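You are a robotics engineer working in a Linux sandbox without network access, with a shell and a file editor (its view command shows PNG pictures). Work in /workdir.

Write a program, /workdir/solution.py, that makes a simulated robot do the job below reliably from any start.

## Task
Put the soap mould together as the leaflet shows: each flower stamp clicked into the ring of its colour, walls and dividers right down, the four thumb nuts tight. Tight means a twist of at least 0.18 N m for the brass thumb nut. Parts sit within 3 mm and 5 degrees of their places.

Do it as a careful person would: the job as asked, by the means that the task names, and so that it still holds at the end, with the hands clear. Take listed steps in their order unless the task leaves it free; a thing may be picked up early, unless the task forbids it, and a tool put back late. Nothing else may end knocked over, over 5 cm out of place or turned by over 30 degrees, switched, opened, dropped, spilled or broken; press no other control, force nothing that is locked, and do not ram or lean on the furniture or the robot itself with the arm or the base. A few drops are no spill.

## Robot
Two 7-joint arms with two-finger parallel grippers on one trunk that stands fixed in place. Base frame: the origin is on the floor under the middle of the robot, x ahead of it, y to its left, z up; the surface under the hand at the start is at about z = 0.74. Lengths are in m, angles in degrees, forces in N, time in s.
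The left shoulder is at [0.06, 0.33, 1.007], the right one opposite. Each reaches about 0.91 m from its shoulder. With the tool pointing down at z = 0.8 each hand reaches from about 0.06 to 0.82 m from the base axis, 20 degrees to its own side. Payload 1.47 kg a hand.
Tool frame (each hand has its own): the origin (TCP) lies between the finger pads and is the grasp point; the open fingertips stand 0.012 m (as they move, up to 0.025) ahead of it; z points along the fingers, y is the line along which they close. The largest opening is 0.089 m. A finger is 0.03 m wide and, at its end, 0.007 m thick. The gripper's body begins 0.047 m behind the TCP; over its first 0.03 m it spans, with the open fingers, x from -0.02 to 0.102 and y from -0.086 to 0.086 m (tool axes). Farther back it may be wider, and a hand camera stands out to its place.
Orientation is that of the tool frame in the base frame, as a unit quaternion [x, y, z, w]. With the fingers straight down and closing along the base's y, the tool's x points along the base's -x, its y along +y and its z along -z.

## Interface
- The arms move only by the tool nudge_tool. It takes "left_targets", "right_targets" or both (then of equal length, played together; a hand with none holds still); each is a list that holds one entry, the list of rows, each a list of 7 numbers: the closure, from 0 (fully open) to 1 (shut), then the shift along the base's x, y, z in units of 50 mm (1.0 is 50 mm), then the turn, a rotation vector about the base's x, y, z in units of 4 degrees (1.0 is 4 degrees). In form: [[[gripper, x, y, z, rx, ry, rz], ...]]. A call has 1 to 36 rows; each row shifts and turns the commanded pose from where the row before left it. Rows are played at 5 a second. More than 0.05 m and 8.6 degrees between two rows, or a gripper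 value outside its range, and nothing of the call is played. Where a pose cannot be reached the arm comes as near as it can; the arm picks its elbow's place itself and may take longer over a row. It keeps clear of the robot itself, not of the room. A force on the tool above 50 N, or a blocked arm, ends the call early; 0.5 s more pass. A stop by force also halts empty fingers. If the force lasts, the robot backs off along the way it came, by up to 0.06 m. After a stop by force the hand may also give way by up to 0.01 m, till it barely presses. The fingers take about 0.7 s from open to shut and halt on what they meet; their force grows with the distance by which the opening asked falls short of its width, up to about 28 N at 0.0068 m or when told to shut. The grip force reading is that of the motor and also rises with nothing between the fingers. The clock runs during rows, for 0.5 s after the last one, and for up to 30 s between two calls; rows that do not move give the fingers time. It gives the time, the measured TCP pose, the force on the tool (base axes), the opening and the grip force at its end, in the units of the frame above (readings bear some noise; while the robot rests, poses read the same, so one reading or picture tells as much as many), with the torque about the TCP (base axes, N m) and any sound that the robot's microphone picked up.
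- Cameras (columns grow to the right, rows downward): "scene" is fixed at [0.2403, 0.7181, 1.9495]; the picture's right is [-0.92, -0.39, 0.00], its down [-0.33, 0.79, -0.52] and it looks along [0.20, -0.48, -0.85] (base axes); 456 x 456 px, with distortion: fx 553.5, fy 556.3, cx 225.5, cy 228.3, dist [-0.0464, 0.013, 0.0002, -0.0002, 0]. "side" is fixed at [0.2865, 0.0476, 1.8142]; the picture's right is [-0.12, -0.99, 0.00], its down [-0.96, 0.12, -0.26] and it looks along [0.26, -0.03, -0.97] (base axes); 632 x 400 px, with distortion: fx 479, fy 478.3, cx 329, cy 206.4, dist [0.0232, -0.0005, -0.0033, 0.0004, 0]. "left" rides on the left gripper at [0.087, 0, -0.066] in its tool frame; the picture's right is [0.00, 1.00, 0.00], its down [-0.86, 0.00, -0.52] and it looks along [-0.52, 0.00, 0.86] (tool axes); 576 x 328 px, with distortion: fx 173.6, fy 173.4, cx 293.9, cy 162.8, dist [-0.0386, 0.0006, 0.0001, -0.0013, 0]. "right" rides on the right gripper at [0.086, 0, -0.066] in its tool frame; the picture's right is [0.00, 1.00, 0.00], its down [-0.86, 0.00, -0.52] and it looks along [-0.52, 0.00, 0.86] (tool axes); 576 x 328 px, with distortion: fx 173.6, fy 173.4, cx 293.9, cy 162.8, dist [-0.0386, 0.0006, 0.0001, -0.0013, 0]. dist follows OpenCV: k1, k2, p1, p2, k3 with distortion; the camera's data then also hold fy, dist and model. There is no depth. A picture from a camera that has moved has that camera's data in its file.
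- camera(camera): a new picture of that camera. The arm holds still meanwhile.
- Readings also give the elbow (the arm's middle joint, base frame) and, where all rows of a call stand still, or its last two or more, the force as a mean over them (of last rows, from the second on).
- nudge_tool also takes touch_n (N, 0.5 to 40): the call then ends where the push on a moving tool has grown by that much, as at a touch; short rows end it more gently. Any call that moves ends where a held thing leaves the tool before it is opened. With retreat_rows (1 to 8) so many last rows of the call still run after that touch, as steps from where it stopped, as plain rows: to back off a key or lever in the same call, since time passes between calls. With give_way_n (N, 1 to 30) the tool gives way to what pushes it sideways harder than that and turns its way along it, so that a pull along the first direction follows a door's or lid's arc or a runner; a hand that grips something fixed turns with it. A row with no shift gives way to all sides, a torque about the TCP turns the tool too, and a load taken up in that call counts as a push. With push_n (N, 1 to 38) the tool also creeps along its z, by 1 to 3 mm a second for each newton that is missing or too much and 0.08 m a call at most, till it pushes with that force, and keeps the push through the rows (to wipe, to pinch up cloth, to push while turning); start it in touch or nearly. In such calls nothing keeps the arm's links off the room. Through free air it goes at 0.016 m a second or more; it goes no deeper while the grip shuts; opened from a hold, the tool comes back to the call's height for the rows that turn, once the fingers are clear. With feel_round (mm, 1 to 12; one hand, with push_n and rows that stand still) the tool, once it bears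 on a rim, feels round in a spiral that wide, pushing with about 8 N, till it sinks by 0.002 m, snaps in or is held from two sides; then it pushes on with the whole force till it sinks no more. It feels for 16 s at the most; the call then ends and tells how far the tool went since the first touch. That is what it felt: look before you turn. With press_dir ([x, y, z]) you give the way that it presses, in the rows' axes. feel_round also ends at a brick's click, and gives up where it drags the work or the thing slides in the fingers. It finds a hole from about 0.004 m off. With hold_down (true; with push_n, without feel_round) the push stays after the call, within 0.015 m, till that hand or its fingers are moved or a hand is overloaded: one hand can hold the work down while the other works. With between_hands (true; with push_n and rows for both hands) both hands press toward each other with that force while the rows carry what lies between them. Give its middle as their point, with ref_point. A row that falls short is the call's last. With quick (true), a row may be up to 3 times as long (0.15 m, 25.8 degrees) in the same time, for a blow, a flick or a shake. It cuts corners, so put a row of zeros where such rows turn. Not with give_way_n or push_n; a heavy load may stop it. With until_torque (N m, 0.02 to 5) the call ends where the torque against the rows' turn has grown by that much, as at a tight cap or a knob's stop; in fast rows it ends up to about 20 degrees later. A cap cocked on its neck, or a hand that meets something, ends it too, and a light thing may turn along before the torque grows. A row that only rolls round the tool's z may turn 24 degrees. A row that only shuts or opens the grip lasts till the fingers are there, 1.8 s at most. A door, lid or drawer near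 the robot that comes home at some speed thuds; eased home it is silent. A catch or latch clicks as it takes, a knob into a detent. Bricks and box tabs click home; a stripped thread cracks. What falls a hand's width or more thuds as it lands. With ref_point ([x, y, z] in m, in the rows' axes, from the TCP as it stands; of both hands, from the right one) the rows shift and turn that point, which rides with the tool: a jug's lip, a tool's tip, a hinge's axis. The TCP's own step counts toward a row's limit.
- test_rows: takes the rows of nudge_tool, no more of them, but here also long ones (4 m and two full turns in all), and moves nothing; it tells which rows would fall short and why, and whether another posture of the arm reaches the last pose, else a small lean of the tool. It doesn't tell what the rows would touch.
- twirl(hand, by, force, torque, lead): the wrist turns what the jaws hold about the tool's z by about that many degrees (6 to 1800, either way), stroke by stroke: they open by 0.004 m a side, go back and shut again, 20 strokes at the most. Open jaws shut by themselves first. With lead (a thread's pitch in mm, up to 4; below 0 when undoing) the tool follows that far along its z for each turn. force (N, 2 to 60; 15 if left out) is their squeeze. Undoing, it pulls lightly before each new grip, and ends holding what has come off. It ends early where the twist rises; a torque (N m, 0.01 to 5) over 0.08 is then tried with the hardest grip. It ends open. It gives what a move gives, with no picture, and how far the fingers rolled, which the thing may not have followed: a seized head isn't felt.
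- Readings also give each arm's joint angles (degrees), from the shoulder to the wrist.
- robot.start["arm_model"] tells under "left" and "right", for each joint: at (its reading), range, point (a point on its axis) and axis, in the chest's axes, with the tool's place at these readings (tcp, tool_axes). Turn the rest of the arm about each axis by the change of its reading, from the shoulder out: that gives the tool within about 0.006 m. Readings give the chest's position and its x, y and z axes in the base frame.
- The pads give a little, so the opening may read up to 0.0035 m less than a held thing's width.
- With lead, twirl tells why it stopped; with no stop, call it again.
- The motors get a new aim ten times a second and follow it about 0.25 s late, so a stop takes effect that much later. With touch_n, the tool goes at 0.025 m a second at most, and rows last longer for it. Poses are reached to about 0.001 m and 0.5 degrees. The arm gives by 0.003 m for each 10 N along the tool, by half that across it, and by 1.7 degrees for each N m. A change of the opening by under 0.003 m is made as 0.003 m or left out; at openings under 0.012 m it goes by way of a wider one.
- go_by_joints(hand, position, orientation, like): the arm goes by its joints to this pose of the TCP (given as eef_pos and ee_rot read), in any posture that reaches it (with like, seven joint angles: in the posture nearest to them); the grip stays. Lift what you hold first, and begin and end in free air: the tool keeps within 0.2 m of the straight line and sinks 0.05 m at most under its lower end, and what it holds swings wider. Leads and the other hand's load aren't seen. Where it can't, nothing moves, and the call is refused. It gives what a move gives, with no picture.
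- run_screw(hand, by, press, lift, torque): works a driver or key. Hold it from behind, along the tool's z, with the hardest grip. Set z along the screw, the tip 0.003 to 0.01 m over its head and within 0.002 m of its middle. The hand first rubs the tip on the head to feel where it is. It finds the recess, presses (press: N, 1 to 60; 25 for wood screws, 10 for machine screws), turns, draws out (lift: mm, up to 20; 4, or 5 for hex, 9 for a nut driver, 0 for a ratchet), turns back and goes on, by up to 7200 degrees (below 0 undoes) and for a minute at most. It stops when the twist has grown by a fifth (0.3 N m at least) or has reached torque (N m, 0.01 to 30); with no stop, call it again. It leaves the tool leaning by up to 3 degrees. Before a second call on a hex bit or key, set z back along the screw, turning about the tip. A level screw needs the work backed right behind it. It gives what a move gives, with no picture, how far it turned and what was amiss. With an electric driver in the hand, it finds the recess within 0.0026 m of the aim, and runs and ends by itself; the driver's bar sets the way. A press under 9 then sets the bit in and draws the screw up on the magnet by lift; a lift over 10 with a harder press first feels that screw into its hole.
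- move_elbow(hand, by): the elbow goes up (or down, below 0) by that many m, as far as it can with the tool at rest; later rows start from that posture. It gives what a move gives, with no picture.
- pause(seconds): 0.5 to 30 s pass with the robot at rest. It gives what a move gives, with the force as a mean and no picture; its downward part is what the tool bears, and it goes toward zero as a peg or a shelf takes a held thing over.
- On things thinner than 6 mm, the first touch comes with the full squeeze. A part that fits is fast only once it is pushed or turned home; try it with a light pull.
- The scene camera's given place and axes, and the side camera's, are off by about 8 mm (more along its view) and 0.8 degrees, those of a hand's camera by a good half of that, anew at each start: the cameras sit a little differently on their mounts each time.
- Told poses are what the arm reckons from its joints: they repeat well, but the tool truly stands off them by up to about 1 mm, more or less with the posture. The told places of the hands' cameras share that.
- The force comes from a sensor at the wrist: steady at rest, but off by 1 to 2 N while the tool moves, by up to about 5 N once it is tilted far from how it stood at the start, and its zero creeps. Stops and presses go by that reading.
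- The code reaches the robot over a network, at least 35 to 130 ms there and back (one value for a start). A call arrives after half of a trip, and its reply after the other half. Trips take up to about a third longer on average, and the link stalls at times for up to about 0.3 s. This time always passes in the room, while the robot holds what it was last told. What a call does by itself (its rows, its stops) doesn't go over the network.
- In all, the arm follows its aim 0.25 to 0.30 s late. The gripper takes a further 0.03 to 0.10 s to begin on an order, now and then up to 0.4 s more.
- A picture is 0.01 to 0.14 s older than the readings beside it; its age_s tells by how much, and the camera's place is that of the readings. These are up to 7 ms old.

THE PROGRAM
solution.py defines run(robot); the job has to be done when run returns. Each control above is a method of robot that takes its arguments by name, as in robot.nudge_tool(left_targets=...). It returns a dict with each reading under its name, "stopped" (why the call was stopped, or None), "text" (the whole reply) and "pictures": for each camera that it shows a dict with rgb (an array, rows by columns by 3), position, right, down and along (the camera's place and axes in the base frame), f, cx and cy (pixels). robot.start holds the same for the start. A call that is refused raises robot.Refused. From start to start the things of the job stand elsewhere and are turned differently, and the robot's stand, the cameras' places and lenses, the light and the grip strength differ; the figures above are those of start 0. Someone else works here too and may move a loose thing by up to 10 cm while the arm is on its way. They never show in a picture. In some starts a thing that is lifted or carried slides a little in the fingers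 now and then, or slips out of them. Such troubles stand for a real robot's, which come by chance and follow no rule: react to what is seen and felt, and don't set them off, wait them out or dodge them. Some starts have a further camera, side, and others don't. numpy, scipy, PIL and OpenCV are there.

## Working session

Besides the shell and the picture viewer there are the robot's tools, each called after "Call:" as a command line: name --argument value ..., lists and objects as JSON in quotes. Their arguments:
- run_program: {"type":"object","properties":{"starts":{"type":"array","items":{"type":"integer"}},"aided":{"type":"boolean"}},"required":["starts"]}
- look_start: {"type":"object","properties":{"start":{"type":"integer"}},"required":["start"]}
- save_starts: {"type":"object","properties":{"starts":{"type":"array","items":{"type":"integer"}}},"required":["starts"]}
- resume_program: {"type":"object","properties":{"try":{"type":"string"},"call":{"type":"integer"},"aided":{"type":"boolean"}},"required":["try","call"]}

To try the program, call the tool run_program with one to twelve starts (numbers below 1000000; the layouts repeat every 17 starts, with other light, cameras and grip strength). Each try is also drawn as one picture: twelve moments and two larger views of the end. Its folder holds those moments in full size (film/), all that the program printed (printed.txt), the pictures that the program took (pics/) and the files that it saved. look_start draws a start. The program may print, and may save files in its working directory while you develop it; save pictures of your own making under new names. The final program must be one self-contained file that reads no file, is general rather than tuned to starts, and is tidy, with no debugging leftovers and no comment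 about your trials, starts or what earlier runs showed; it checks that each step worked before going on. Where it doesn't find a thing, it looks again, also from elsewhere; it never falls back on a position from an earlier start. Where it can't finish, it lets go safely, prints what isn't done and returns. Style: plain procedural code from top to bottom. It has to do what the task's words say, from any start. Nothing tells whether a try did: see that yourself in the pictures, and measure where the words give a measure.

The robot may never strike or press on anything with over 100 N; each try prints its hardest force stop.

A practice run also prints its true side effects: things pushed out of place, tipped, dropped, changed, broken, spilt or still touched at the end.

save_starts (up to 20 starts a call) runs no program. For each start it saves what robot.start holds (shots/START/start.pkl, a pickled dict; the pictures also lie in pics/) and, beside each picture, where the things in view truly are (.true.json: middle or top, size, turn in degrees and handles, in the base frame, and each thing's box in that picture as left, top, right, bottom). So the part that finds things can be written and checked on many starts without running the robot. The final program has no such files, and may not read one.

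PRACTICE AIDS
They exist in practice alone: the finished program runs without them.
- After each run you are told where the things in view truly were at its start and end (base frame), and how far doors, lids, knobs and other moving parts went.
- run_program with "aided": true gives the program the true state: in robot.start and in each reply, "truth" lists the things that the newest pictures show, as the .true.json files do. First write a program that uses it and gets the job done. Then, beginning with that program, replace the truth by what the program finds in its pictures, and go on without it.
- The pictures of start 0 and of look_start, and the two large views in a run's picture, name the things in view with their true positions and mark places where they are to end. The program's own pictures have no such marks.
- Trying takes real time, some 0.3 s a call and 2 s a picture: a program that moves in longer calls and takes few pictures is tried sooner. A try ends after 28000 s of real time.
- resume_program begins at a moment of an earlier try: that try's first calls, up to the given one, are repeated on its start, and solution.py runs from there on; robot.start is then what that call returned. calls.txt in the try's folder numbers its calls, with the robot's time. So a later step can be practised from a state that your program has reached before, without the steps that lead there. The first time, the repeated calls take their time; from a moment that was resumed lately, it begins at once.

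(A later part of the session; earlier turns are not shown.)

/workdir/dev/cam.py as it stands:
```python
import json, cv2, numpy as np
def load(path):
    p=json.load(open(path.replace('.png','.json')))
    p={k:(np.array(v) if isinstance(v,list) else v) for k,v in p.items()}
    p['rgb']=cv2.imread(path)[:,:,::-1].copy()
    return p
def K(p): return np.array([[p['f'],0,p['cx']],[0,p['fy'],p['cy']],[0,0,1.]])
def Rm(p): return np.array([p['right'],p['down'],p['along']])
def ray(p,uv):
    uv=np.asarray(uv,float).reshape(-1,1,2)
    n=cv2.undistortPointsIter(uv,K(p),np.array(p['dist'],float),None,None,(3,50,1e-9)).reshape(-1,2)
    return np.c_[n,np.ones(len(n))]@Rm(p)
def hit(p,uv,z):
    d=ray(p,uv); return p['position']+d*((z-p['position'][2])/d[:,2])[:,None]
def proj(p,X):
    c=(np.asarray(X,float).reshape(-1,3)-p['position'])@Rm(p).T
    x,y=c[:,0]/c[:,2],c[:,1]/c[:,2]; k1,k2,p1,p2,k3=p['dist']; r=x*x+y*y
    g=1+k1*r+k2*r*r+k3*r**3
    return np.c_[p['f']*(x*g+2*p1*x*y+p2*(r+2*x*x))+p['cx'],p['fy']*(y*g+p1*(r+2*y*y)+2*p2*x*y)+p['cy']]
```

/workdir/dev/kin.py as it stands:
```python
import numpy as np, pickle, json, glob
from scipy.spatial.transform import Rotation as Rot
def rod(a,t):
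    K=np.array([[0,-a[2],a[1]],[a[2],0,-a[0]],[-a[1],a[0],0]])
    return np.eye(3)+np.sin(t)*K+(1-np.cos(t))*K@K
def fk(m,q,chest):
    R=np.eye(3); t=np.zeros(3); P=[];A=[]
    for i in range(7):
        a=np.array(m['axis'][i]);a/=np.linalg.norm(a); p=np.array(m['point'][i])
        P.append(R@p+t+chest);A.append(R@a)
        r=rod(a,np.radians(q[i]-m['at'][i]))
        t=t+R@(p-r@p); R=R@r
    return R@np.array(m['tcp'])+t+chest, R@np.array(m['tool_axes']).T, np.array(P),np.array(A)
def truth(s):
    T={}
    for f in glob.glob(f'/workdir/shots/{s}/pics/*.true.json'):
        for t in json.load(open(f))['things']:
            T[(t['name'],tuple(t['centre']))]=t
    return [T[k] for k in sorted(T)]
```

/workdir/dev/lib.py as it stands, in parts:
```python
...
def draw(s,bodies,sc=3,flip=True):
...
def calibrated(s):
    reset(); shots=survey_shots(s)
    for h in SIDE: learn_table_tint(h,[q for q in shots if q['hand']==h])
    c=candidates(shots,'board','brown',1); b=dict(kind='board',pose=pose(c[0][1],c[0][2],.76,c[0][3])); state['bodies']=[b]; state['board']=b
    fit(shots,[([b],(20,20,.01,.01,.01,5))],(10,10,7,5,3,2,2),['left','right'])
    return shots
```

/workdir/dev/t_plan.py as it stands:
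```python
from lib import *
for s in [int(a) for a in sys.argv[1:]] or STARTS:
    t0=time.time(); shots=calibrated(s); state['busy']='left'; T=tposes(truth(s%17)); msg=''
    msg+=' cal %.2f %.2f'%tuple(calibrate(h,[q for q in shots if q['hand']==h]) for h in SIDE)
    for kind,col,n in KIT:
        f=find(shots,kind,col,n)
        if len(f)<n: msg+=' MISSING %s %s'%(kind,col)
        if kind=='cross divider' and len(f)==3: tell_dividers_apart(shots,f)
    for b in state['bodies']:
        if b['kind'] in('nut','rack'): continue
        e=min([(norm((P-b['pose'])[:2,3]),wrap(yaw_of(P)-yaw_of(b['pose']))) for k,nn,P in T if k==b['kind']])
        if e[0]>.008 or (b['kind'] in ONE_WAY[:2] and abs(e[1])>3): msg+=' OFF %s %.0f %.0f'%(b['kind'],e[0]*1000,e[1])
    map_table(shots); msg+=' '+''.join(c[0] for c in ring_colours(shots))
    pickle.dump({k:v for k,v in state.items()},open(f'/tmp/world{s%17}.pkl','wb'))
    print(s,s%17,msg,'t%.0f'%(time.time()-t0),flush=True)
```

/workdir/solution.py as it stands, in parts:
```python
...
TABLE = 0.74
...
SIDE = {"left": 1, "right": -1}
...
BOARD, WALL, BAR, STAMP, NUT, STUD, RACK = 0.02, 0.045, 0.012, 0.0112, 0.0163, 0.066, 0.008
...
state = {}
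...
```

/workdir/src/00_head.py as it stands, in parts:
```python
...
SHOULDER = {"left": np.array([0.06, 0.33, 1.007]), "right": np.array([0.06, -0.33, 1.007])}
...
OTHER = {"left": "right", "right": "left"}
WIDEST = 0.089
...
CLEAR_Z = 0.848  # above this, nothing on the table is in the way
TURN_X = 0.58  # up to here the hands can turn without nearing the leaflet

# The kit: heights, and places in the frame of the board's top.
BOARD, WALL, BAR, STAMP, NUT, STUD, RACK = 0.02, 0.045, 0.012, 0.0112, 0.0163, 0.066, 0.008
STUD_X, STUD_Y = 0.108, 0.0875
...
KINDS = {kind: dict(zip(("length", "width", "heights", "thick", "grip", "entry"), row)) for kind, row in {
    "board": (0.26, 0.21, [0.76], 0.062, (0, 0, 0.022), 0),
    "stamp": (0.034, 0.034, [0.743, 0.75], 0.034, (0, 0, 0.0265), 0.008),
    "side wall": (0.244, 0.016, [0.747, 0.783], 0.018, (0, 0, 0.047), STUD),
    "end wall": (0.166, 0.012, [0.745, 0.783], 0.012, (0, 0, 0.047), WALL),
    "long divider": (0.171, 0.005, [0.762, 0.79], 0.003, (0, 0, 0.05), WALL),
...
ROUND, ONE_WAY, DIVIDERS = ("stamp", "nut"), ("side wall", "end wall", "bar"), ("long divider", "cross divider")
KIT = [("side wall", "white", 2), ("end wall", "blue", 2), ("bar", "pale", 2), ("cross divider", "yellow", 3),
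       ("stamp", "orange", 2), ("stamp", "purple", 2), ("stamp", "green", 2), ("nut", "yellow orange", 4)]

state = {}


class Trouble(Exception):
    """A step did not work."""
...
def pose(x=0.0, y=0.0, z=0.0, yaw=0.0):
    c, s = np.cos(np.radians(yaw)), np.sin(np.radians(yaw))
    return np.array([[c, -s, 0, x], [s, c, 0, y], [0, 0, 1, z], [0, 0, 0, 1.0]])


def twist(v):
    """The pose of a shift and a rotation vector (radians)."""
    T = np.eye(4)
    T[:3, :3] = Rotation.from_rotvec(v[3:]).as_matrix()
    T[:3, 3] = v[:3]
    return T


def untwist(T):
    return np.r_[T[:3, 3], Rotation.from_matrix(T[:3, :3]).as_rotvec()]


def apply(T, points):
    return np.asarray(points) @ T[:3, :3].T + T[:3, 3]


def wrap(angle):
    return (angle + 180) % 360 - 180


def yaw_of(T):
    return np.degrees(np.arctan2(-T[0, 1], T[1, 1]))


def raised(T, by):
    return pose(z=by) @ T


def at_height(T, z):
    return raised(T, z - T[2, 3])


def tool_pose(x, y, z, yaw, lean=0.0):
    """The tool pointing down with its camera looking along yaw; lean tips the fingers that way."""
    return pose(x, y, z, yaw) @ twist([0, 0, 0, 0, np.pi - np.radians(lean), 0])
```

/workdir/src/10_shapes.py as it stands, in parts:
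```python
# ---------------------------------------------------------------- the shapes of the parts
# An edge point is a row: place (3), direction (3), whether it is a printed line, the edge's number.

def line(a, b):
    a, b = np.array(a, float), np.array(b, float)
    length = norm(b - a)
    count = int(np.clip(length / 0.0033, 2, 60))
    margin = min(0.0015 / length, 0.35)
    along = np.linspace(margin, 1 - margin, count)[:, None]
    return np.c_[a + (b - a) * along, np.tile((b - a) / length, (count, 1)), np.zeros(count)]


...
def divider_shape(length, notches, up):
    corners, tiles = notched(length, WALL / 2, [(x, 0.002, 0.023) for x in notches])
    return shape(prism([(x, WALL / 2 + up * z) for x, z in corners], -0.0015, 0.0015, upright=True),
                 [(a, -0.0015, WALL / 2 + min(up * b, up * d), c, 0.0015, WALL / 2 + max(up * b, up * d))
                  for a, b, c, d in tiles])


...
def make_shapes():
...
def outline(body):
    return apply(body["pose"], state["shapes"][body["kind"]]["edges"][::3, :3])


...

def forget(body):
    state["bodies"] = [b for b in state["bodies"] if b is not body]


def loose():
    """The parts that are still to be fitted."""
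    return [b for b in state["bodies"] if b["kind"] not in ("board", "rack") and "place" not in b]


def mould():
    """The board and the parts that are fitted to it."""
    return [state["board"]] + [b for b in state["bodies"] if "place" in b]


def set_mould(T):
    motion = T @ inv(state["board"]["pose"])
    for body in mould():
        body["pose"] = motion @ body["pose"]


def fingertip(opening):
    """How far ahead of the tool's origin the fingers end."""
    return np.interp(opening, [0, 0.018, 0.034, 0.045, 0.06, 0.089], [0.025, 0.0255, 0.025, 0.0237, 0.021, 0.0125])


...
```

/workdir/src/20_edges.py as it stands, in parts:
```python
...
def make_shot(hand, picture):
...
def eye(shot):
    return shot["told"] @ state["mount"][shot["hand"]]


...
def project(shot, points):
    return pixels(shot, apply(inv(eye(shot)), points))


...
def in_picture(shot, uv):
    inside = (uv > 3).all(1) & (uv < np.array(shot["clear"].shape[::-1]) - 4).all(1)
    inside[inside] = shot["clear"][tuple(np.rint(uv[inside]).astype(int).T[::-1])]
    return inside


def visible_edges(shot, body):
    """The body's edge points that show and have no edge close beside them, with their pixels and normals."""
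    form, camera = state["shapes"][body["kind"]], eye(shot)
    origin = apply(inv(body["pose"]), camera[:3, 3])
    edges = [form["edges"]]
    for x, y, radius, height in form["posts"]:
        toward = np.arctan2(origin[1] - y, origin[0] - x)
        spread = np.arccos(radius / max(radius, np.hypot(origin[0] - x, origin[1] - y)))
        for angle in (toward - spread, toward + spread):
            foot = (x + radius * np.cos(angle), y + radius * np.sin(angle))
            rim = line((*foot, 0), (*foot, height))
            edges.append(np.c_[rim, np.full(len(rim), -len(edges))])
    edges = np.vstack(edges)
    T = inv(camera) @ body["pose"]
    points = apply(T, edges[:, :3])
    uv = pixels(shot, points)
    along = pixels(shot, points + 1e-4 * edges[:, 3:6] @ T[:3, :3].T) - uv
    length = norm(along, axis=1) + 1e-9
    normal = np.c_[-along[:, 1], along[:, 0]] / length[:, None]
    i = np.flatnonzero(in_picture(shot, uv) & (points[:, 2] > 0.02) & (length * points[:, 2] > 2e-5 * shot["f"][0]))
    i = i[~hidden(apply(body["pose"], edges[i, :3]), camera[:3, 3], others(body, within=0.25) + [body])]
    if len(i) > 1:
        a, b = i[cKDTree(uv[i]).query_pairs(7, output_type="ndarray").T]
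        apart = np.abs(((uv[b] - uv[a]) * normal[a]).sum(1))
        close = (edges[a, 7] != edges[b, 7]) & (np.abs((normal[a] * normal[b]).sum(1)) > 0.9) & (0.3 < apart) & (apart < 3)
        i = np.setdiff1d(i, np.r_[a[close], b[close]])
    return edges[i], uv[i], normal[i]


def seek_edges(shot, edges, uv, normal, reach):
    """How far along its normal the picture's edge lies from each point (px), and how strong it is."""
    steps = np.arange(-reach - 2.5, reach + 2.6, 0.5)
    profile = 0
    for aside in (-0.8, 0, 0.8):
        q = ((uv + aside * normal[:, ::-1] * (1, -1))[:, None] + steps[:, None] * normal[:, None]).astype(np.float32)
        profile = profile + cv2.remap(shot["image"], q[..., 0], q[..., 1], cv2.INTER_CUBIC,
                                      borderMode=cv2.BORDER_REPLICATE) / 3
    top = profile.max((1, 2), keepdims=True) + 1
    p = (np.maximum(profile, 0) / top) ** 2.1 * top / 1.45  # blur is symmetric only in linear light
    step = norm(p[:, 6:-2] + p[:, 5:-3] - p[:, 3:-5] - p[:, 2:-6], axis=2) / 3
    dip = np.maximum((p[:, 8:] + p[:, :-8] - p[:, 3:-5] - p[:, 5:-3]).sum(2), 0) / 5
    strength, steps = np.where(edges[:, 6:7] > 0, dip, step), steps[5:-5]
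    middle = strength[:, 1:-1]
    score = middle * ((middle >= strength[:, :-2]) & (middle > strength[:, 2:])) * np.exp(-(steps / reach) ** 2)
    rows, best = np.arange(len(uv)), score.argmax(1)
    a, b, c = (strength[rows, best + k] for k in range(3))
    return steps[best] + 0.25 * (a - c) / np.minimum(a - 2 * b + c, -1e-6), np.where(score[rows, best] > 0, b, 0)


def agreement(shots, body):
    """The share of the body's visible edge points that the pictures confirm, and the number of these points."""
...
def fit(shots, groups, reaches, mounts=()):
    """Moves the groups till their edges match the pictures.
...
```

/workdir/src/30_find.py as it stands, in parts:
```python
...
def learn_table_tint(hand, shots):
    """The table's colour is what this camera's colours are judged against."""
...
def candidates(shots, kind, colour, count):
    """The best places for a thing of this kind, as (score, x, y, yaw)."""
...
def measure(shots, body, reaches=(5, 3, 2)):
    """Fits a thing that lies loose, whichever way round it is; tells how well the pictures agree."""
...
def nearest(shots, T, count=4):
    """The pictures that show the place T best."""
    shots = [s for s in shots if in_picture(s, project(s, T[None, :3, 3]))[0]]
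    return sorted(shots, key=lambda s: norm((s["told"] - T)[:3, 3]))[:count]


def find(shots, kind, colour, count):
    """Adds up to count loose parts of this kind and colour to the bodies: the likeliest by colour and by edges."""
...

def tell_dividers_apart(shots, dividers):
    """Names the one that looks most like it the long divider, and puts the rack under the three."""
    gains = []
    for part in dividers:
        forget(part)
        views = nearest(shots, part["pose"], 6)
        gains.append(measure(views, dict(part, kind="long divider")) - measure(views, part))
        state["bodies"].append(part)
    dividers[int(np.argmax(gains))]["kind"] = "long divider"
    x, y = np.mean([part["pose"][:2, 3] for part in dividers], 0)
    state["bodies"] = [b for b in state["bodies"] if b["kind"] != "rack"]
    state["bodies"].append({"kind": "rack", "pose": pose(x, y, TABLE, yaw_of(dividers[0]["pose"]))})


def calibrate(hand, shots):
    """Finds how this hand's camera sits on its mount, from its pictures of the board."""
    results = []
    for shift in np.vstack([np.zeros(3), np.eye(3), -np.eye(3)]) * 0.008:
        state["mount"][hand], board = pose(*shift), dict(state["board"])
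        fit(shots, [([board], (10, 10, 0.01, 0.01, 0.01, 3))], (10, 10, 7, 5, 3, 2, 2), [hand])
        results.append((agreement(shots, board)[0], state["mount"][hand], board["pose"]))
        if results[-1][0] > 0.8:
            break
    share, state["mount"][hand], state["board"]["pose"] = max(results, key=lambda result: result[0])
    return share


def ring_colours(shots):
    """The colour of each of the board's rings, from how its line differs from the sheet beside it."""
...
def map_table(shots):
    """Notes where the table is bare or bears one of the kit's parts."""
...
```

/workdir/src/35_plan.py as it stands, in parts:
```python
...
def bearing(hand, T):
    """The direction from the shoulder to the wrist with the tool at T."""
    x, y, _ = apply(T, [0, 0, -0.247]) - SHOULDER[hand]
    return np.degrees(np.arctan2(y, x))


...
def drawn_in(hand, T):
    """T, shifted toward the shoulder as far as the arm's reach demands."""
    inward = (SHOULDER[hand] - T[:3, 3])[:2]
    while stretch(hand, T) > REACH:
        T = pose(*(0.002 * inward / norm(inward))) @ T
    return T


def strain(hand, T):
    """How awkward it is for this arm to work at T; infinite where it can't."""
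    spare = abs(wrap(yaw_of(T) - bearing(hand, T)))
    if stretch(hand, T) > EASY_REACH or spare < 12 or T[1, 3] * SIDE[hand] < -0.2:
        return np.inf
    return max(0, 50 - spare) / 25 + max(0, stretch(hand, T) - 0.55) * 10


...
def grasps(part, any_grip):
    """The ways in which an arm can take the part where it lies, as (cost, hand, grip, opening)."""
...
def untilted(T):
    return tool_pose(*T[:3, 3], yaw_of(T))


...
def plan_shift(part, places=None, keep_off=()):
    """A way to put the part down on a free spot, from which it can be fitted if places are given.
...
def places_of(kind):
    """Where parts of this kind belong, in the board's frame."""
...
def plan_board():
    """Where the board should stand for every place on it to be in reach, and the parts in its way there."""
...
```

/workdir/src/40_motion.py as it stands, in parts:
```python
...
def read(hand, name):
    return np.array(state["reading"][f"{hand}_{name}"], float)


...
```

```bash
cd /workdir/dev && cat > t_f3.py <<'E'
from lib import *
ims=[]
for s in (23,32):
    shots=calibrated(s); [calibrate(h,[q for q in shots if q['hand']==h]) for h in SIDE]
    bs=[]
    for sc,x,y,yaw in candidates(shots,'cross divider','yellow',4):
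        b=dict(kind='cross divider',pose=pose(x,y,TABLE+RACK,yaw)); v=nearest(shots,b['pose']); a=measure(v,b); print(s,'%.2f %.2f'%(sc,a),b['pose'][:3,3],[np.array(agreement([q],b)) for q in v]); bs.append(b)
    for q in nearest(shots,bs[0]['pose']):
        im=draw(q,bs[:3],4,False); c=(project(q,np.mean([b['pose'][:3,3] for b in bs[:3]],0)[None])[0]*4).astype(int)
        im=cv2.copyMakeBorder(im,300,300,300,300,0); ims.append(im[c[1]+50:c[1]+520,c[0]+60:c[0]+540][::-1,::-1])
cv2.imwrite('v.png',np.vstack([np.hstack(ims[:4]),np.hstack(ims[4:])]))
E
python3 t_f3.py
```

```text
23 0.49 0.57 [0.63 0.28 0.75] [array([ 0.79, 97.  ]), array([ 0.07, 27.  ]), array([ 0.51, 45.  ]), array([ 0.46, 61.  ])]
23 0.48 0.39 [0.69 0.27 0.75] [array([ 0.29, 41.  ]), array([ 0.45, 22.  ]), array([ 0.34, 97.  ]), array([ 0.53, 58.  ])]
23 0.44 0.85 [0.75 0.26 0.75] [array([1., 2.]), array([ 0.87, 97.  ]), array([ 0.86, 74.  ]), array([0.33, 6.  ])]
32 0.53 0.75 [0.64 0.39 0.75] [array([ 0.63, 65.  ]), array([ 0.8, 80. ]), array([ 0.79, 43.  ]), array([1., 6.])]
32 0.39 0.55 [0.52 0.35 0.75] [array([ 0.38, 45.  ]), array([ 0.55, 40.  ]), array([ 0.75, 73.  ]), array([ 0.35, 40.  ])]
32 0.38 0.81 [0.58 0.37 0.75] [array([0.8, 5. ]), array([ 0.78, 72.  ]), array([1., 6.]), array([1., 6.])]
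```

View /workdir/dev/v.png

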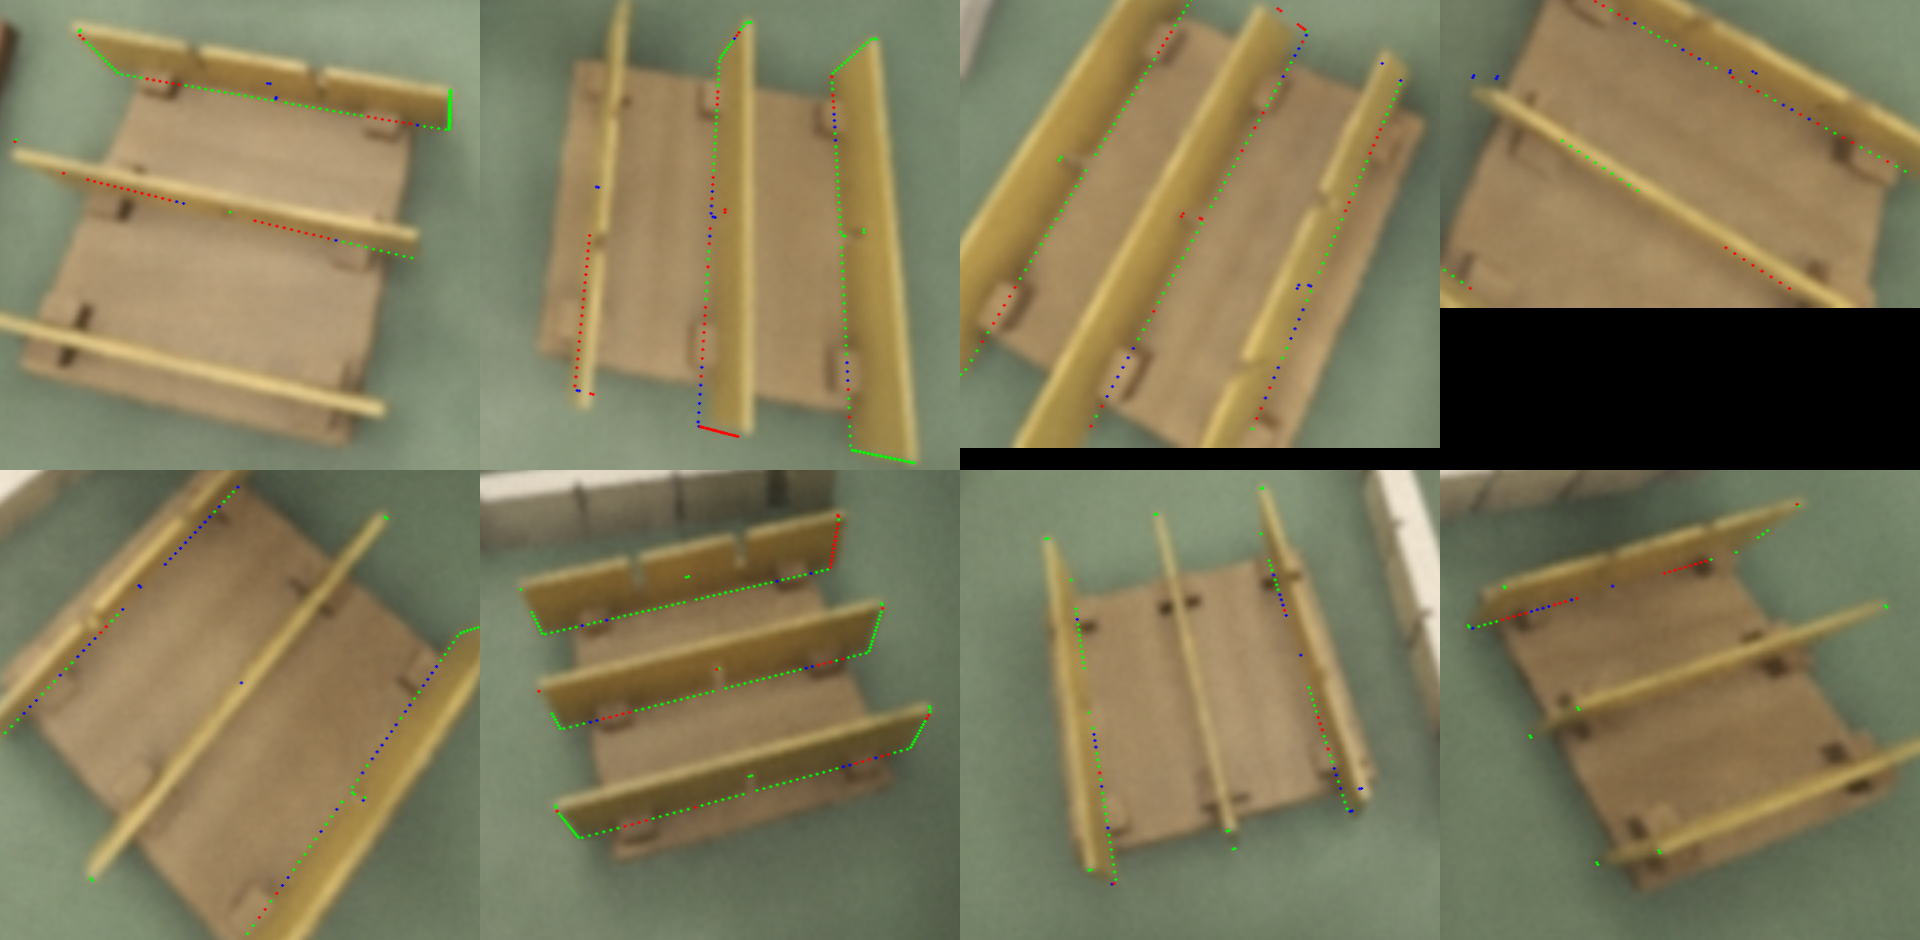

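```bash
cd /workdir && python3 - <<'E'
p='src/10_shapes.py'; s=open(p).read()
s=s.replace("# An edge point is a row: place (3), direction (3), whether it is a printed line, the edge's number.","# An edge point is a row: place (3), direction (3), look (0 a step, 1 a dark line, -1 a bright one), the edge's number.")
s=s.replace("def line(a, b):","def line(a, b, bright=False):").replace("(count, 1)), np.zeros(count)]","(count, 1)), np.zeros(count) - bright]")
s=s.replace("""for x, z in corners], -0.0015, 0.0015, upright=True),
""","""for x, z in corners], -0.0015, 0.0015, upright=True)
                 + [line((-length, 0, WALL), (length, 0, WALL), bright=True)],
""")
open(p,'w').write(s)
p='src/20_edges.py'; s=open(p).read()
s=s.replace("""    i = np.flatnonzero(in_picture(shot, uv) & (points[:, 2] > 0.02) & (length * points[:, 2] > 2e-5 * shot["f"][0]))
""","""    far_enough = points[:, 2] > np.where(edges[:, 6] < 0, 0.16, 0.02)  # from nearer, a bright line has two edges
    i = np.flatnonzero(in_picture(shot, uv) & far_enough & (length * points[:, 2] > 2e-5 * shot["f"][0]))
""")
s=s.replace("""        close = (edges[a, 7] != edges[b, 7]) & (np.abs((normal[a] * normal[b]).sum(1)) > 0.9) & (0.3 < apart) & (apart < 3)
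""","""        rivals = (edges[a, 7] != edges[b, 7]) & (edges[a, 6] >= 0) & (edges[b, 6] >= 0)
        close = rivals & (np.abs((normal[a] * normal[b]).sum(1)) > 0.9) & (0.3 < apart) & (apart < 3)
""")
s=s.replace("""    dip = np.maximum((p[:, 8:] + p[:, :-8] - p[:, 3:-5] - p[:, 5:-3]).sum(2), 0) / 5
    strength, steps = np.where(edges[:, 6:7] > 0, dip, step), steps[5:-5]
""","""    stripe = np.maximum(edges[:, 6:7] * (p[:, 8:] + p[:, :-8] - p[:, 3:-5] - p[:, 5:-3]).sum(2), 0) / 5
    strength, steps = np.where(edges[:, 6:7] != 0, stripe, step), steps[5:-5]
""")
open(p,'w').write(s)
p='src/30_find.py'; s=open(p).read()
a=s.index('def tell_dividers_apart'); b=s.index('def calibrate')
s=s[:a]+'''def notches_show(shots, divider):
    """How clearly the divider's upper edge is broken where the long one has its notches."""
    x = np.r_[-0.045:-0.0095:0.001, 0.01:0.0455:0.001]
    top, found = apply(divider["pose"], np.c_[x, 0 * x, WALL + 0 * x]), [0]
    for shot in nearest(shots, divider["pose"]):
        uv = project(shot, top)
        if in_picture(shot, uv).all():
            colours = cv2.remap(shot["image"], np.float32(uv.reshape(2, -1, 2)), None, cv2.INTER_LINEAR)
            odd = norm(colours - np.median(colours, 1, keepdims=True), axis=2)
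            found.append(odd[:, 13:23].max(1).min())
    return np.mean(found)


'''+s[b:]
open(p,'w').write(s)
E
cd dev; python3 - <<'E'
s=open('t_plan.py').read()
s=s.replace("        if kind=='cross divider' and len(f)==3: tell_dividers_apart(shots,f)\n","""        if kind=='cross divider':
            g=[notches_show(shots,d) for d in f]; f[int(np.argmax(g))]['kind']='long divider'; msg+=' %s %s'%(np.sort(g),np.array([agreement(nearest(shots,d['pose']),d)[0] for d in f]))
            x, y = np.mean([part["pose"][:2, 3] for part in f], 0); state["bodies"].append({"kind": "rack", "pose": pose(x, y, TABLE, yaw_of(f[0]["pose"]))})
""")
open('t_plan.py','w').write(s)
E
export OMP_NUM_THREADS=1 OPENBLAS_NUM_THREADS=1; (python3 t_plan.py 17 18 19 20 21 22 23 24 & python3 t_plan.py 25 26 27 30 31 32 33; wait)
```

```text
25 8  cal 0.87 0.90 [ 4.38  5.49 54.15] [0.9  0.93 0.74] ggppoo t18
17 0  cal 0.92 0.94 [ 3.82  5.79 35.57] [0.72 0.84 0.74] ooppgg t18
26 9  cal 0.89 0.90 [ 7.47  7.51 56.93] [0.88 0.72 0.89] ggppoo t18
18 1  cal 0.90 0.94 [ 4.36  6.01 34.85] [0.84 0.71 0.84] ggppoo t19
27 10  cal 0.86 0.93 [ 3.2   4.17 44.88] [0.91 0.85 0.81] OFF end wall 1 180 ggppoo t19
19 2  cal 0.91 0.93 [ 6.21  9.64 23.56] [0.78 0.82 0.72] ggppoo t19
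30 13  cal 0.90 0.91 [ 3.94  4.86 33.84] [0.83 0.78 0.78] ooppgg t18
20 3  cal 0.90 0.87 [ 4.77  6.78 61.25] [0.89 0.77 0.91] ooppgg t19
31 14  cal 0.90 0.87 [ 3.88  4.23 51.49] [0.87 0.69 0.75] ggppoo t17
21 4  cal 0.87 0.95 [ 8.75  9.03 37.59] [0.89 0.91 0.71] ggppoo t18
32 15  cal 0.84 0.85 [ 4.66  7.34 33.48] [0.85 0.93 0.7 ] ooppgg t18
22 5  cal 0.88 0.82 [ 3.37  7.63 26.49] [0.9  0.88 0.77] ggppoo t18
33 16  cal 0.87 0.90 [ 5.69  9.85 51.51] [0.85 0.97 0.76] ooppgg t16
23 6  cal 0.91 0.91 [ 4.46  5.81 41.87] [0.81 0.79 0.65] ggppoo t17
24 7  cal 0.91 0.91 [ 5.81  6.28 51.98] [0.78 0.95 0.83] ggppoo t17
```

```bash
cd /workdir && cat > src/40_motion.py <<'E'
# ---------------------------------------------------------------- moving the arms

def call(name, **arguments):
    try:
        reply = getattr(state["robot"], name)(**arguments)
    except state["robot"].Refused as refusal:
        raise Trouble(f"{name} was refused: {refusal}")
    if "left_eef_pos" in reply:
        state["reading"] = reply
    state["snapped"] |= "snap" in str(reply.get("heard"))
    return reply


def read(hand, name):
    return np.array(state["reading"][f"{hand}_{name}"], float)


def tool(hand):
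    T = np.eye(4)
    T[:3, :3] = Rotation.from_quat(read(hand, "ee_rot")).as_matrix()
    T[:3, 3] = read(hand, "eef_pos")
    return T


def look(hand):
    return make_shot(hand, call("camera", camera=hand)["pictures"][hand])


def route(start, goal, step, turn=None):
    """Poses from start to goal, with a rest there."""
    turn = wrap(yaw_of(goal) - yaw_of(start)) if turn is None else turn
    shift = (goal - start)[:3, 3]
    first, last = (untwist(inv(untilted(T)) @ T) for T in (start, goal))
    count = int(max(1, np.ceil(norm(shift) / step), np.ceil(np.hypot(turn, np.degrees(norm(last - first))) / 8)))
    return [tool_pose(*(start[:3, 3] + k * shift), yaw_of(start) + k * turn) @ twist(first + k * (last - first))
            for k in np.arange(1, count + 1) / count] + [goal]


def winding(hand, goal):
    """How far the tool turns to goal, the way round that keeps the wrist's last joint off its ends."""
    start = state["aim"][hand]
    now = bearing(hand, start) + 180 + SIDE[hand] * read(hand, "joint angles")[6]
    return bearing(hand, goal) + (yaw_of(goal) - bearing(hand, goal)) % 360 - now - wrap(yaw_of(start) - now)


def play(hand, poses, **options):
    """Sends the tool through these poses; tells why it stopped short, if it did."""
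    for i in range(0, len(poses), 36):
        rows = []
        for T in poses[i:i + 36]:
            aim = state["aim"][hand]
            turn = Rotation.from_matrix(T[:3, :3] @ aim[:3, :3].T).as_rotvec(degrees=True)
            rows.append([float(v) for v in (state["closure"][hand], *(T - aim)[:3, 3] / 0.05, *turn / 4)])
            state["aim"][hand] = T
        reply = call("nudge_tool", **{f"{hand}_targets": [rows]}, **options)
        if reply["stopped"] or "out of reach" in reply["text"]:
            state["aim"][hand] = tool(hand)
            return reply["stopped"] or "out of reach"


def move(hand, poses, **options):
    """A run through free air, as far out as the arm reaches."""
    poses = [drawn_in(hand, T) for T in poses]
    for _ in range(2):
        stopped = play(hand, poses, **options)
        state["aim"][hand] = tool(hand)
        miss = norm((tool(hand) - poses[-1])[:3, 3])
        if stopped or miss > 0.025:
            raise Trouble(f"the {hand} arm did not get to its place ({stopped})")
        if miss < 0.0015:
            break
        poses = route(tool(hand), poses[-1], 0.01)


def rise(hand, by):
    move(hand, route(state["aim"][hand], raised(state["aim"][hand], by), 0.015))


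def travel(hand, goal, part=None):
    """Goes to goal over all that is on the table, with the part if given; it crosses and turns short of the leaflet."""
    start, stops = state["aim"][hand], []
    for T in (start, goal):
        hang = 0.026 if part is None else T[2, 3] - outline(dict(part, pose=T @ part["held"]))[:, 2].min()
        above = at_height(T, max(T[2, 3], CLEAR_Z + hang))
        stops.append((above, pose(min(0, TURN_X - T[0, 3])) @ above))
    (a, b), (d, c) = stops
    move(hand, route(start, a, 0.02) + route(a, b, 0.04)[:-1] + route(b, c, 0.04, winding(hand, goal))[:-1]
         + route(c, d, 0.04) + route(d, goal, 0.02))


def set_posture(hand, goal):
    """Goes to goal by the joints, with the elbow up."""
    wound = (yaw_of(goal) - bearing(hand, goal)) % 360
    like = [-SIDE[hand] * bearing(hand, goal), 0, 0, 110, 0, 70, SIDE[hand] * (wound - 180)]
    call("go_by_joints", hand=hand, position=goal[:3, 3].tolist(), like=[float(q) for q in like],
         orientation=Rotation.from_matrix(goal[:3, :3]).as_quat().tolist())
    state["aim"][hand] = tool(hand)


def rest_pose(hand):
    return tool_pose(0.42, 0.42 * SIDE[hand], 1.04, 270 * SIDE[hand])


def use(hand):
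    """Takes the other arm out of the way."""
    if state["busy"] == OTHER[hand]:
        travel(OTHER[hand], rest_pose(OTHER[hand]))
    state["busy"] = hand


def settle(hand, goal):
    """Corrects the aim till the tool reads goal; a small hop gets each correction past the arm's dead band."""
    for _ in range(4):
        miss = untwist(inv(tool(hand)) @ goal)
        if norm(miss[:2]) < 0.0003 and abs(miss[2]) < 0.0007 and np.degrees(norm(miss[3:])) < 0.2:
            break
        aim = state["aim"][hand] @ twist(miss)
        stopped = play(hand, route(state["aim"][hand], raised(aim, 0.003), 0.01)[:-1] + [aim] * 2)
        if stopped:
            raise Trouble(f"the {hand} arm did not get to its place ({stopped})")


def set_opening(hand, width):
    state["closure"][hand] = float(np.clip(1 - width / WIDEST, 0, 1))
    play(hand, [state["aim"][hand]] * 2)


def bear_down(hand, force, floor):
    """Sinks in small steps, giving way sideways, till the tool bears with this force, is at floor or hears a snap."""
    zero, state["snapped"] = read(hand, "wrist_force"), False
    inward = (SHOULDER[hand] - tool(hand)[:3, 3])[:2]
    for _ in range(80):
        push = read(hand, "wrist_force") - zero
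        if push[2] > force or tool(hand)[2, 3] < floor or state["snapped"]:
            break
        step = np.clip((force - push[2]) * 0.0004, 0.0012, 0.004)
        aside = 0.0003 * push[:2] * (norm(push[:2]) > 1.2)
        if push[2] > 3:  # under a load the arm would wander outward
            aside += 0.35 * step * inward / norm(inward)
        if play(hand, [pose(*aside, -step) @ state["aim"][hand]]):
            break
    play(hand, route(state["aim"][hand], tool(hand), 0.01))
    state["aim"][hand] = tool(hand)


E
cat > src/50_job.py <<'E'
# ---------------------------------------------------------------- looking round

def look_from(hand, views):
    """Pictures from these views: (x, y, z, yaw), the yaw as for the left hand."""
    use(hand)
    shots = []
    for x, y, z, yaw in views:
        travel(hand, drawn_in(hand, tool_pose(x, y, z, yaw * SIDE[hand])))
        shots.append(look(hand))
    return shots


def look_over_table(hand):
    """Pictures of this hand's half of the table; each time from slightly different places."""
    dx, dy = 0.03 * np.sin(np.array([2.0, 1.1]) * state["troubles"])
    return look_from(hand, [(x + dx, (y + dy) * SIDE[hand], z, yaw) for x, y, z, yaw in TABLE_VIEWS])


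def look_round_board(hand):
    x, y = state["board"]["pose"][:2, 3]
    return look_from(hand, [(x, y, z, yaw) for z, yaw in BOARD_VIEWS])


def find_board(shots):
    """Finds the board for the first time and learns the cameras' colours and mounts; gives the near pictures."""
    for hand in SIDE:
        learn_table_tint(hand, [s for s in shots if s["hand"] == hand])
    for _, x, y, yaw in candidates(shots, "board", "brown", 2):
        state["board"], near, shares = {"kind": "board", "pose": pose(x, y, TABLE + BOARD, yaw)}, [], []
        for hand in (state["busy"], OTHER[state["busy"]]):
            near += look_round_board(hand)
            shares.append(calibrate(hand, [s for s in shots + near if s["hand"] == hand]))
        if min(shares) > 0.65:
            state["bodies"] = [state["board"]]
            state["rings"] = ring_colours(near)
            return near
    raise Trouble("the board is not to be seen")


def measure_mould(shots, groups=()):
    """Fits the board with what is on it, and any further groups; tells how well the pictures agree with it."""
    board = state["board"]
    set_mould(pose(*board["pose"][:2, 3], TABLE + BOARD, yaw_of(board["pose"])))
    fit(shots, [(mould(), (3, 3, 0.5, 0.01, 0.01, 1))] + list(groups), (6, 3, 2, 2))
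    shares, counts = np.array([agreement(shots, body) for body in mould()]).T
    return shares @ counts / max(counts.sum(), 40)


def find_board_again(shots):
    """Finds the board, which may have been moved."""
    before, results = state["board"]["pose"], []
    starts = [pose(x, y, TABLE + BOARD, yaw_of(before) + wrap(2 * (yaw - yaw_of(before))) / 2)
              for _, x, y, yaw in candidates(shots, "board", "brown", 2)]
    for start in [before] + starts:
        set_mould(start)
        fit(shots, [(mould(), (10, 10, 0.01, 0.01, 0.01, 3))], (10, 7))
        results.append((measure_mould(shots), state["board"]["pose"]))
    share, best = max(results, key=lambda result: result[0])
    set_mould(best if share > 0.6 else before)
    if share <= 0.6:
        raise Trouble("the board is not to be seen")


def survey():
    """Finds the board and all the loose parts anew."""
    first = state["busy"] or "left"
    shots = look_over_table(first) + look_over_table(OTHER[first])
    if state["bodies"]:
        find_board_again(shots)
    else:
        shots += find_board(shots)
    state["bodies"] = mould() + [b for b in state["bodies"] if b["kind"] == "rack"]
    for kind, colour, count in KIT:
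        find(shots, kind, colour, count - sum(b.get("colour") == colour for b in mould()))
    sort_dividers(shots)
    map_table(shots)


# ---------------------------------------------------------------- handling parts

def holds(hand, part):
    thick = KINDS[part["kind"]]["thick"]
    return max(thick - 0.006, 0.0012) < read(hand, "opening") < thick + 0.004


def take(hand, part, grip, opening):
    """Closes the fingers on the part, having seen on the way and at the last moment that it is there.

    It gives False, with the hand over the part, if that lies the other way round than was thought.
    """
    use(hand)
    set_opening(hand, opening)
    travel(hand, raised(part["pose"] @ grip, HOVER))
    yaw, shots = yaw_of(part["pose"]), []
    for last in (False, True):
        shots.append(look(hand))
        if part is state["board"]:
            share = measure_mould(shots[-1:])
        else:
            share = min(measure(shots, part, (6, 3, 2, 2)), agreement(shots[-1:], part)[0])
        if share < 0.55:
            raise Trouble(f"the {part['kind']} is not where it was")
        if abs(wrap(yaw_of(part["pose"]) - yaw)) > 90:
            return False
        if not last or norm((part["pose"] @ grip - tool(hand))[:3, 3]) > 0.0015:
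            move(hand, route(state["aim"][hand], part["pose"] @ grip, 0.005), touch_n=6)
    set_opening(hand, 0)
    if not holds(hand, part):
        raise Trouble(f"the fingers missed the {part['kind']}")
    part["held"] = inv(untilted(grip) if part["kind"] in DIVIDERS else grip)
    return True


def let_go(hand):
    set_opening(hand, read(hand, "opening") + 0.012)


def put_down(hand, part, spot):
    goal = spot @ inv(part["held"])
    travel(hand, raised(goal, 0.015), part)
    bear_down(hand, 4, goal[2, 3] - 0.01)
    let_go(hand)
    part["pose"] = pose((tool(hand) - goal)[0, 3], (tool(hand) - goal)[1, 3]) @ spot
    rise(hand, HOVER)


def shift_part(part, hand, grip, opening, spot):
    if take(hand, part, grip, opening):
        put_down(hand, part, spot)
        if measure([look(hand)], part, (6, 3, 2, 2)) < 0.55:
            raise Trouble(f"the {part['kind']} is not where it was put")


def shift_board(goal):
    """Slides the board to goal by two of its pegs."""
    board = state["board"]
    ways = [way for way in grasps(board, False) if strain(way[1], goal @ way[2]) < np.inf]
    if not ways:
        raise Trouble("the board is out of reach")
    _, hand, grip, opening = ways[0]
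    take(hand, board, grip, opening)
    stopped = play(hand, route(state["aim"][hand], (goal - board["pose"]) + state["aim"][hand], 0.005), touch_n=25)
    set_mould(tool(hand) @ board["held"])
    let_go(hand)
    rise(hand, HOVER)
    if measure_mould([look(hand)]) < 0.6 or stopped:
        raise Trouble("the board did not follow the hand")


def measure_load(hand, part):
    """Measures the held part and the mould in one picture; tells whether the mould is where it was."""
    shot, part["pose"] = look(hand), tool(hand) @ part["held"]
    spread = (2, 2, 2, 0.3, 0.3, 0.01) if part["kind"] in ROUND else (2, 0.5, 2, 0.2, 1.5, 0.5)
    share = measure_mould([shot], [([part], spread)])
    if not holds(hand, part) or agreement([shot], part)[0] < 0.5:
        raise Trouble(f"the {part['kind']} has slipped in the fingers")
    part["held"] = inv(tool(hand)) @ part["pose"]
    return share > 0.4


def line_up(hand, part, over):
    """Brings the held part to the pose over, which is in the board's frame."""
    board = state["board"]
    for looks in range(6):
        if not looks:
            travel(hand, raised(board["pose"] @ over, 0.008) @ inv(part["held"]), part)
        if not measure_load(hand, part):
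            raise Trouble("the board is not where it was")
        miss = untwist(inv(board["pose"] @ over) @ part["pose"])
        if norm(miss[:2]) < 0.0007 and abs(miss[2]) < 0.003 and np.degrees(norm(miss[3:])) < 0.7:
            return
        settle(hand, board["pose"] @ over @ inv(part["held"]))


def insert(hand, part, place):
    """Lowers the held part into its place; where it bears on something, it tries again a little aside."""
    kind, entry = part["kind"], KINDS[part["kind"]]["entry"]
    for x, y in ((0, 0), (0, 0), (0.0015, 0), (-0.0015, 0), (0, 0.0015), (0, -0.0015)):
        line_up(hand, part, place @ pose(x, y, entry + 0.006))
        home = (state["board"]["pose"] @ place @ inv(part["held"]))[2, 3] + entry * (kind == "nut")
        bear_down(hand, 3 if kind == "nut" else 10, home - 0.005)
        if kind not in ROUND and 0.002 < tool(hand)[2, 3] - home < entry - 0.008:
            bear_down(hand, 20, home - 0.005)
        if not holds(hand, part):
            raise Trouble(f"the {kind} has slipped out of the fingers")
        if tool(hand)[2, 3] - home < 0.004:
            return
        rise(hand, home + entry + 0.01 - tool(hand)[2, 3])
    raise Trouble(f"the {kind} does not go into its place")


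def click_in(hand, place):
    """Presses the stamp at this place home with the shut fingers."""
    top = (state["board"]["pose"] @ place)[2, 3] + STAMP + fingertip(0)
    rise(hand, top + 0.014 - tool(hand)[2, 3])
    set_opening(hand, 0)
    for _ in range(2):
        bear_down(hand, 43, top - 0.004)
        if state["snapped"]:
            return
    raise Trouble("the stamp did not click")


def tighten(hand):
    for _ in range(6):
        reply = call("twirl", hand=hand, by=1800, force=15, torque=0.25, lead=1.25)
        state["aim"][hand], state["closure"][hand] = tool(hand), float(1 - read(hand, "opening") / WIDEST)
        if reply["stopped"]:
            break
    if "torque asked" not in str(reply["stopped"]):
        raise Trouble(f"the nut did not come tight ({reply['stopped']})")


def check_seat(hand, part, place):
    """Looks whether the part sits in its place; from then on it counts as part of the mould."""
    part["pose"] = state["board"]["pose"] @ place
    shots = [look(hand)]
    measure_mould(shots, [([part], (1.5, 1.5, 2, 0.1, 0.1 if part["kind"] in ROUND else 1, 0.01 if part["kind"] in ROUND else 0.7))])
    off = untwist(inv(state["board"]["pose"] @ place) @ part["pose"])
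    if agreement(shots, part)[0] < 0.5 or np.abs(off[:3]).max() > 0.003 or np.degrees(norm(off[3:])) > 3:
        raise Trouble(f"the {part['kind']} does not sit right")
    part["place"], part["pose"] = place, state["board"]["pose"] @ place @ pose(*off[:2], 0, np.degrees(off[5]))


def fit_part(part, hand, grip, opening, place):
    if not take(hand, part, grip, opening):
        return
    origin = part["pose"]
    try:
        insert(hand, part, place)
    except Trouble:
        if holds(hand, part):
            put_down(hand, part, origin)
        raise
    if part["kind"] == "nut":
        tighten(hand)
    else:
        let_go(hand)
    if part["kind"] == "stamp" and not state["snapped"]:
        click_in(hand, place)
    rise(hand, 0.05)
    check_seat(hand, part, place)


# ---------------------------------------------------------------- the job

def open_places(kind, colour=None):
    """The places for this kind that are still empty; for a stamp, the rings of its colour."""
    taken = [b["place"][:3, 3] for b in mould() if b["kind"] == kind]
    return [place for i, place in enumerate(places_of(kind))
            if all(norm(place[:3, 3] - p) > 0.01 for p in taken)
            and (kind != "stamp" or colour in (None, state["rings"][i]))]


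def bring_board():
    """Brings the board to where both arms can work on it, clearing its way first."""
    goal, met = plan_board()
    for part in met:
        way = [dict(state["board"], pose=state["board"]["pose"] + k * (goal - state["board"]["pose"])) for k in (0.5, 1)]
        plan = plan_shift(part, keep_off=way)
        if plan is None:
            raise Trouble(f"a {part['kind']} is in the board's way")
        shift_part(part, *plan)
    if not np.allclose(goal, state["board"]["pose"], atol=0.005):
        shift_board(goal)


def advance(kind):
    """Fits a part of this kind, or shifts one to where it can be taken for that."""
    parts = sorted((p for p in loose() if p["kind"] == kind), key=lambda p: p["pose"][0, 3])
    for planner, action in ((plan_fitting, fit_part), (plan_shift, shift_part)):
        for part in parts:
            plan = planner(part, open_places(kind, part["colour"]))
            if plan:
                return action(part, *plan)
    raise Trouble(f"no {kind} can be taken" if parts else f"no {kind} is to be seen")


def withdraw():
    """Lets go and lifts the hand clear."""
    hand = state["busy"]
    if hand and tool(hand)[2, 3] < CLEAR_Z + 0.02:
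        if state["closure"][hand] == 1:
            let_go(hand)
        rise(hand, CLEAR_Z + 0.03 - tool(hand)[2, 3])


def assemble():
    for hand in SIDE:
        set_posture(hand, rest_pose(hand))
    while True:
        try:
            withdraw()
            survey()
            if len(mould()) == 1:
                bring_board()
            for kind in STEPS:
                for _ in range(16):
                    if open_places(kind):
                        advance(kind)
                if open_places(kind):
                    raise Trouble(f"the work on the {kind}s does not get on")
            return
        except Trouble as trouble:
            state["troubles"] += 1
            if state["troubles"] > 3:
                raise
            print(f"Looking again: {trouble}.")


def run(robot):
    state.update({"robot": robot, "reading": robot.start, "shapes": make_shapes(), "bodies": [], "table tint": {},
                  "mount": {hand: np.eye(4) for hand in SIDE}, "closure": {hand: 0.0 for hand in SIDE},
                  "busy": None, "snapped": False, "troubles": 0})
    state["aim"] = {hand: tool(hand) for hand in SIDE}
    try:
        assemble()
        print("The mould is assembled.")
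    except Trouble as trouble:
        left = [f"{len(open_places(kind))} x {kind}" for kind in STEPS if open_places(kind)] if state["bodies"] else STEPS
        print(f"Not finished: {trouble}. Still to be fitted: {', '.join(left)}.")
    try:
        withdraw()
        use(OTHER[state["busy"] or "left"])
    except Trouble as trouble:
        print(f"The hands are not back at rest: {trouble}.")
E
python3 - <<'E'
p='/workdir/src/30_find.py'; s=open(p).read()
s=s.replace('''def calibrate(hand''','''def sort_dividers(shots):
    """Names the long one among the loose dividers, and puts the rack under them if all three are there."""
    dividers = [part for part in loose() if part["kind"] in DIVIDERS]
    if dividers and all(b["kind"] != "long divider" for b in mould()):
        notches = [notches_show(shots, part) for part in dividers]
        if len(dividers) == 3 or max(notches) > 15:
            dividers[int(np.argmax(notches))]["kind"] = "long divider"
    if len(dividers) == 3:
        x, y = np.mean([part["pose"][:2, 3] for part in dividers], 0)
        state["bodies"] = [b for b in state["bodies"] if b["kind"] != "rack"]
        state["bodies"].append({"kind": "rack", "pose": pose(x, y, TABLE, yaw_of(dividers[0]["pose"]))})


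def calibrate(hand''')
open(p,'w').write(s)
p='/workdir/src/10_shapes.py'; s=open(p).read()
s=s.replace('''def forget(body):
    state["bodies"] = [b for b in state["bodies"] if b is not body]


''','')
open(p,'w').write(s)
p='/workdir/src/00_head.py'; s=open(p).read()
s=s.replace('''
# The kit: heights''','''HOVER = 0.05  # from this far above a part the hand looks at it before going down
TABLE_VIEWS = [(0.54, 0.42, 1.02, 270), (0.56, 0.13, 1.02, 270), (0.6, 0.12, 1.0, 180), (0.66, 0.38, 1.0, 180),
               (0.5, 0.36, 1.0, 150)]
BOARD_VIEWS = [(0.9, 90), (0.93, 20), (0.93, 170), (0.9, 250)]

# The kit: heights''')
s=s.replace('''
state = {}''','''STEPS = ("stamp", "side wall", "end wall", "long divider", "cross divider", "bar", "nut")

state = {}''')
open(p,'w').write(s)
E
cat > dev/t_sim.py <<'E'
from lib import *
import os
log=[]
def fit_part(part,hand,grip,opening,place):
    state['busy']=hand
    T=part['pose']@grip; G=state['board']['pose']@place@grip
    tag=part['kind'][0]+part['kind'].split()[-1][0]+hand[0].upper()
    tilt=np.degrees(np.arccos(-T[2,2]))
    if tilt>.5: tag+='/%.0f'%tilt
    if opening-KINDS[part['kind']]['thick']<.02: tag+='n'
    sp=min(abs(wrap(yaw_of(X)-bearing(hand,X))) for X in (T,G))
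    if sp<25: tag+='(sp%.0f)'%sp
    log.append(tag); part['place']=place; part['pose']=state['board']['pose']@place
def shift_part(part,hand,grip,opening,spot):
    state['busy']=hand; T=part['pose']@grip
    log.append('[%s %s %.2f,%.2f>%.2f,%.2f tilt%.0f]'%(part['kind'],hand[0],*part['pose'][:2,3],*spot[:2,3],np.degrees(np.arccos(-T[2,2])))); part['pose']=spot
def shift_board(goal):
    board=state['board']; ways=[way for way in grasps(board, False) if strain(way[1], goal @ way[2]) < np.inf]
    log.append('[BOARD %s %.0f,%.0f]'%(ways[0][1][0] if ways else 'NO WAY',*((goal-board['pose'])[:2,3]*100))); set_mould(goal)
for s in [int(a) for a in sys.argv[1:]] or range(17):
    if not os.path.exists(f'/tmp/world{s}.pkl'): continue
    state.update(pickle.load(open(f'/tmp/world{s}.pkl','rb'))); state['rings']='orange orange purple purple green green'.split(); log.clear(); t0=time.time()
    try:
        bring_board()
        for kind in STEPS:
            for _ in range(8):
                if open_places(kind): advance(kind)
    except Trouble as e: log.append('TROUBLE %s'%e)
    print(s,' '.join(log),'t%.0f'%(time.time()-t0),flush=True)
E
cd dev; export OMP_NUM_THREADS=1 OPENBLAS_NUM_THREADS=1; (python3 t_sim.py 0 1 2 3 4 5 6 7 & python3 t_sim.py 8 9 10 13 14 15 16; wait) 2>&1 | sort -n
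```

```text
    bring_board()
    bring_board()
    ~~~~~~~~~~~^^
    ~~~~~~~~~~~^^
  File "/workdir/dev/t_sim.py", line 24, in <module>
  File "/workdir/dev/t_sim.py", line 24, in <module>
  File "all_src", line 1016, in shift_part
  File "all_src", line 1016, in shift_part
  File "all_src", line 1151, in bring_board
  File "all_src", line 1151, in bring_board
  File "all_src", line 867, in set_opening
  File "all_src", line 867, in set_opening
  File "all_src", line 980, in take
  File "all_src", line 980, in take
KeyError: 'closure'
KeyError: 'closure'
Traceback (most recent call last):
Traceback (most recent call last):
```

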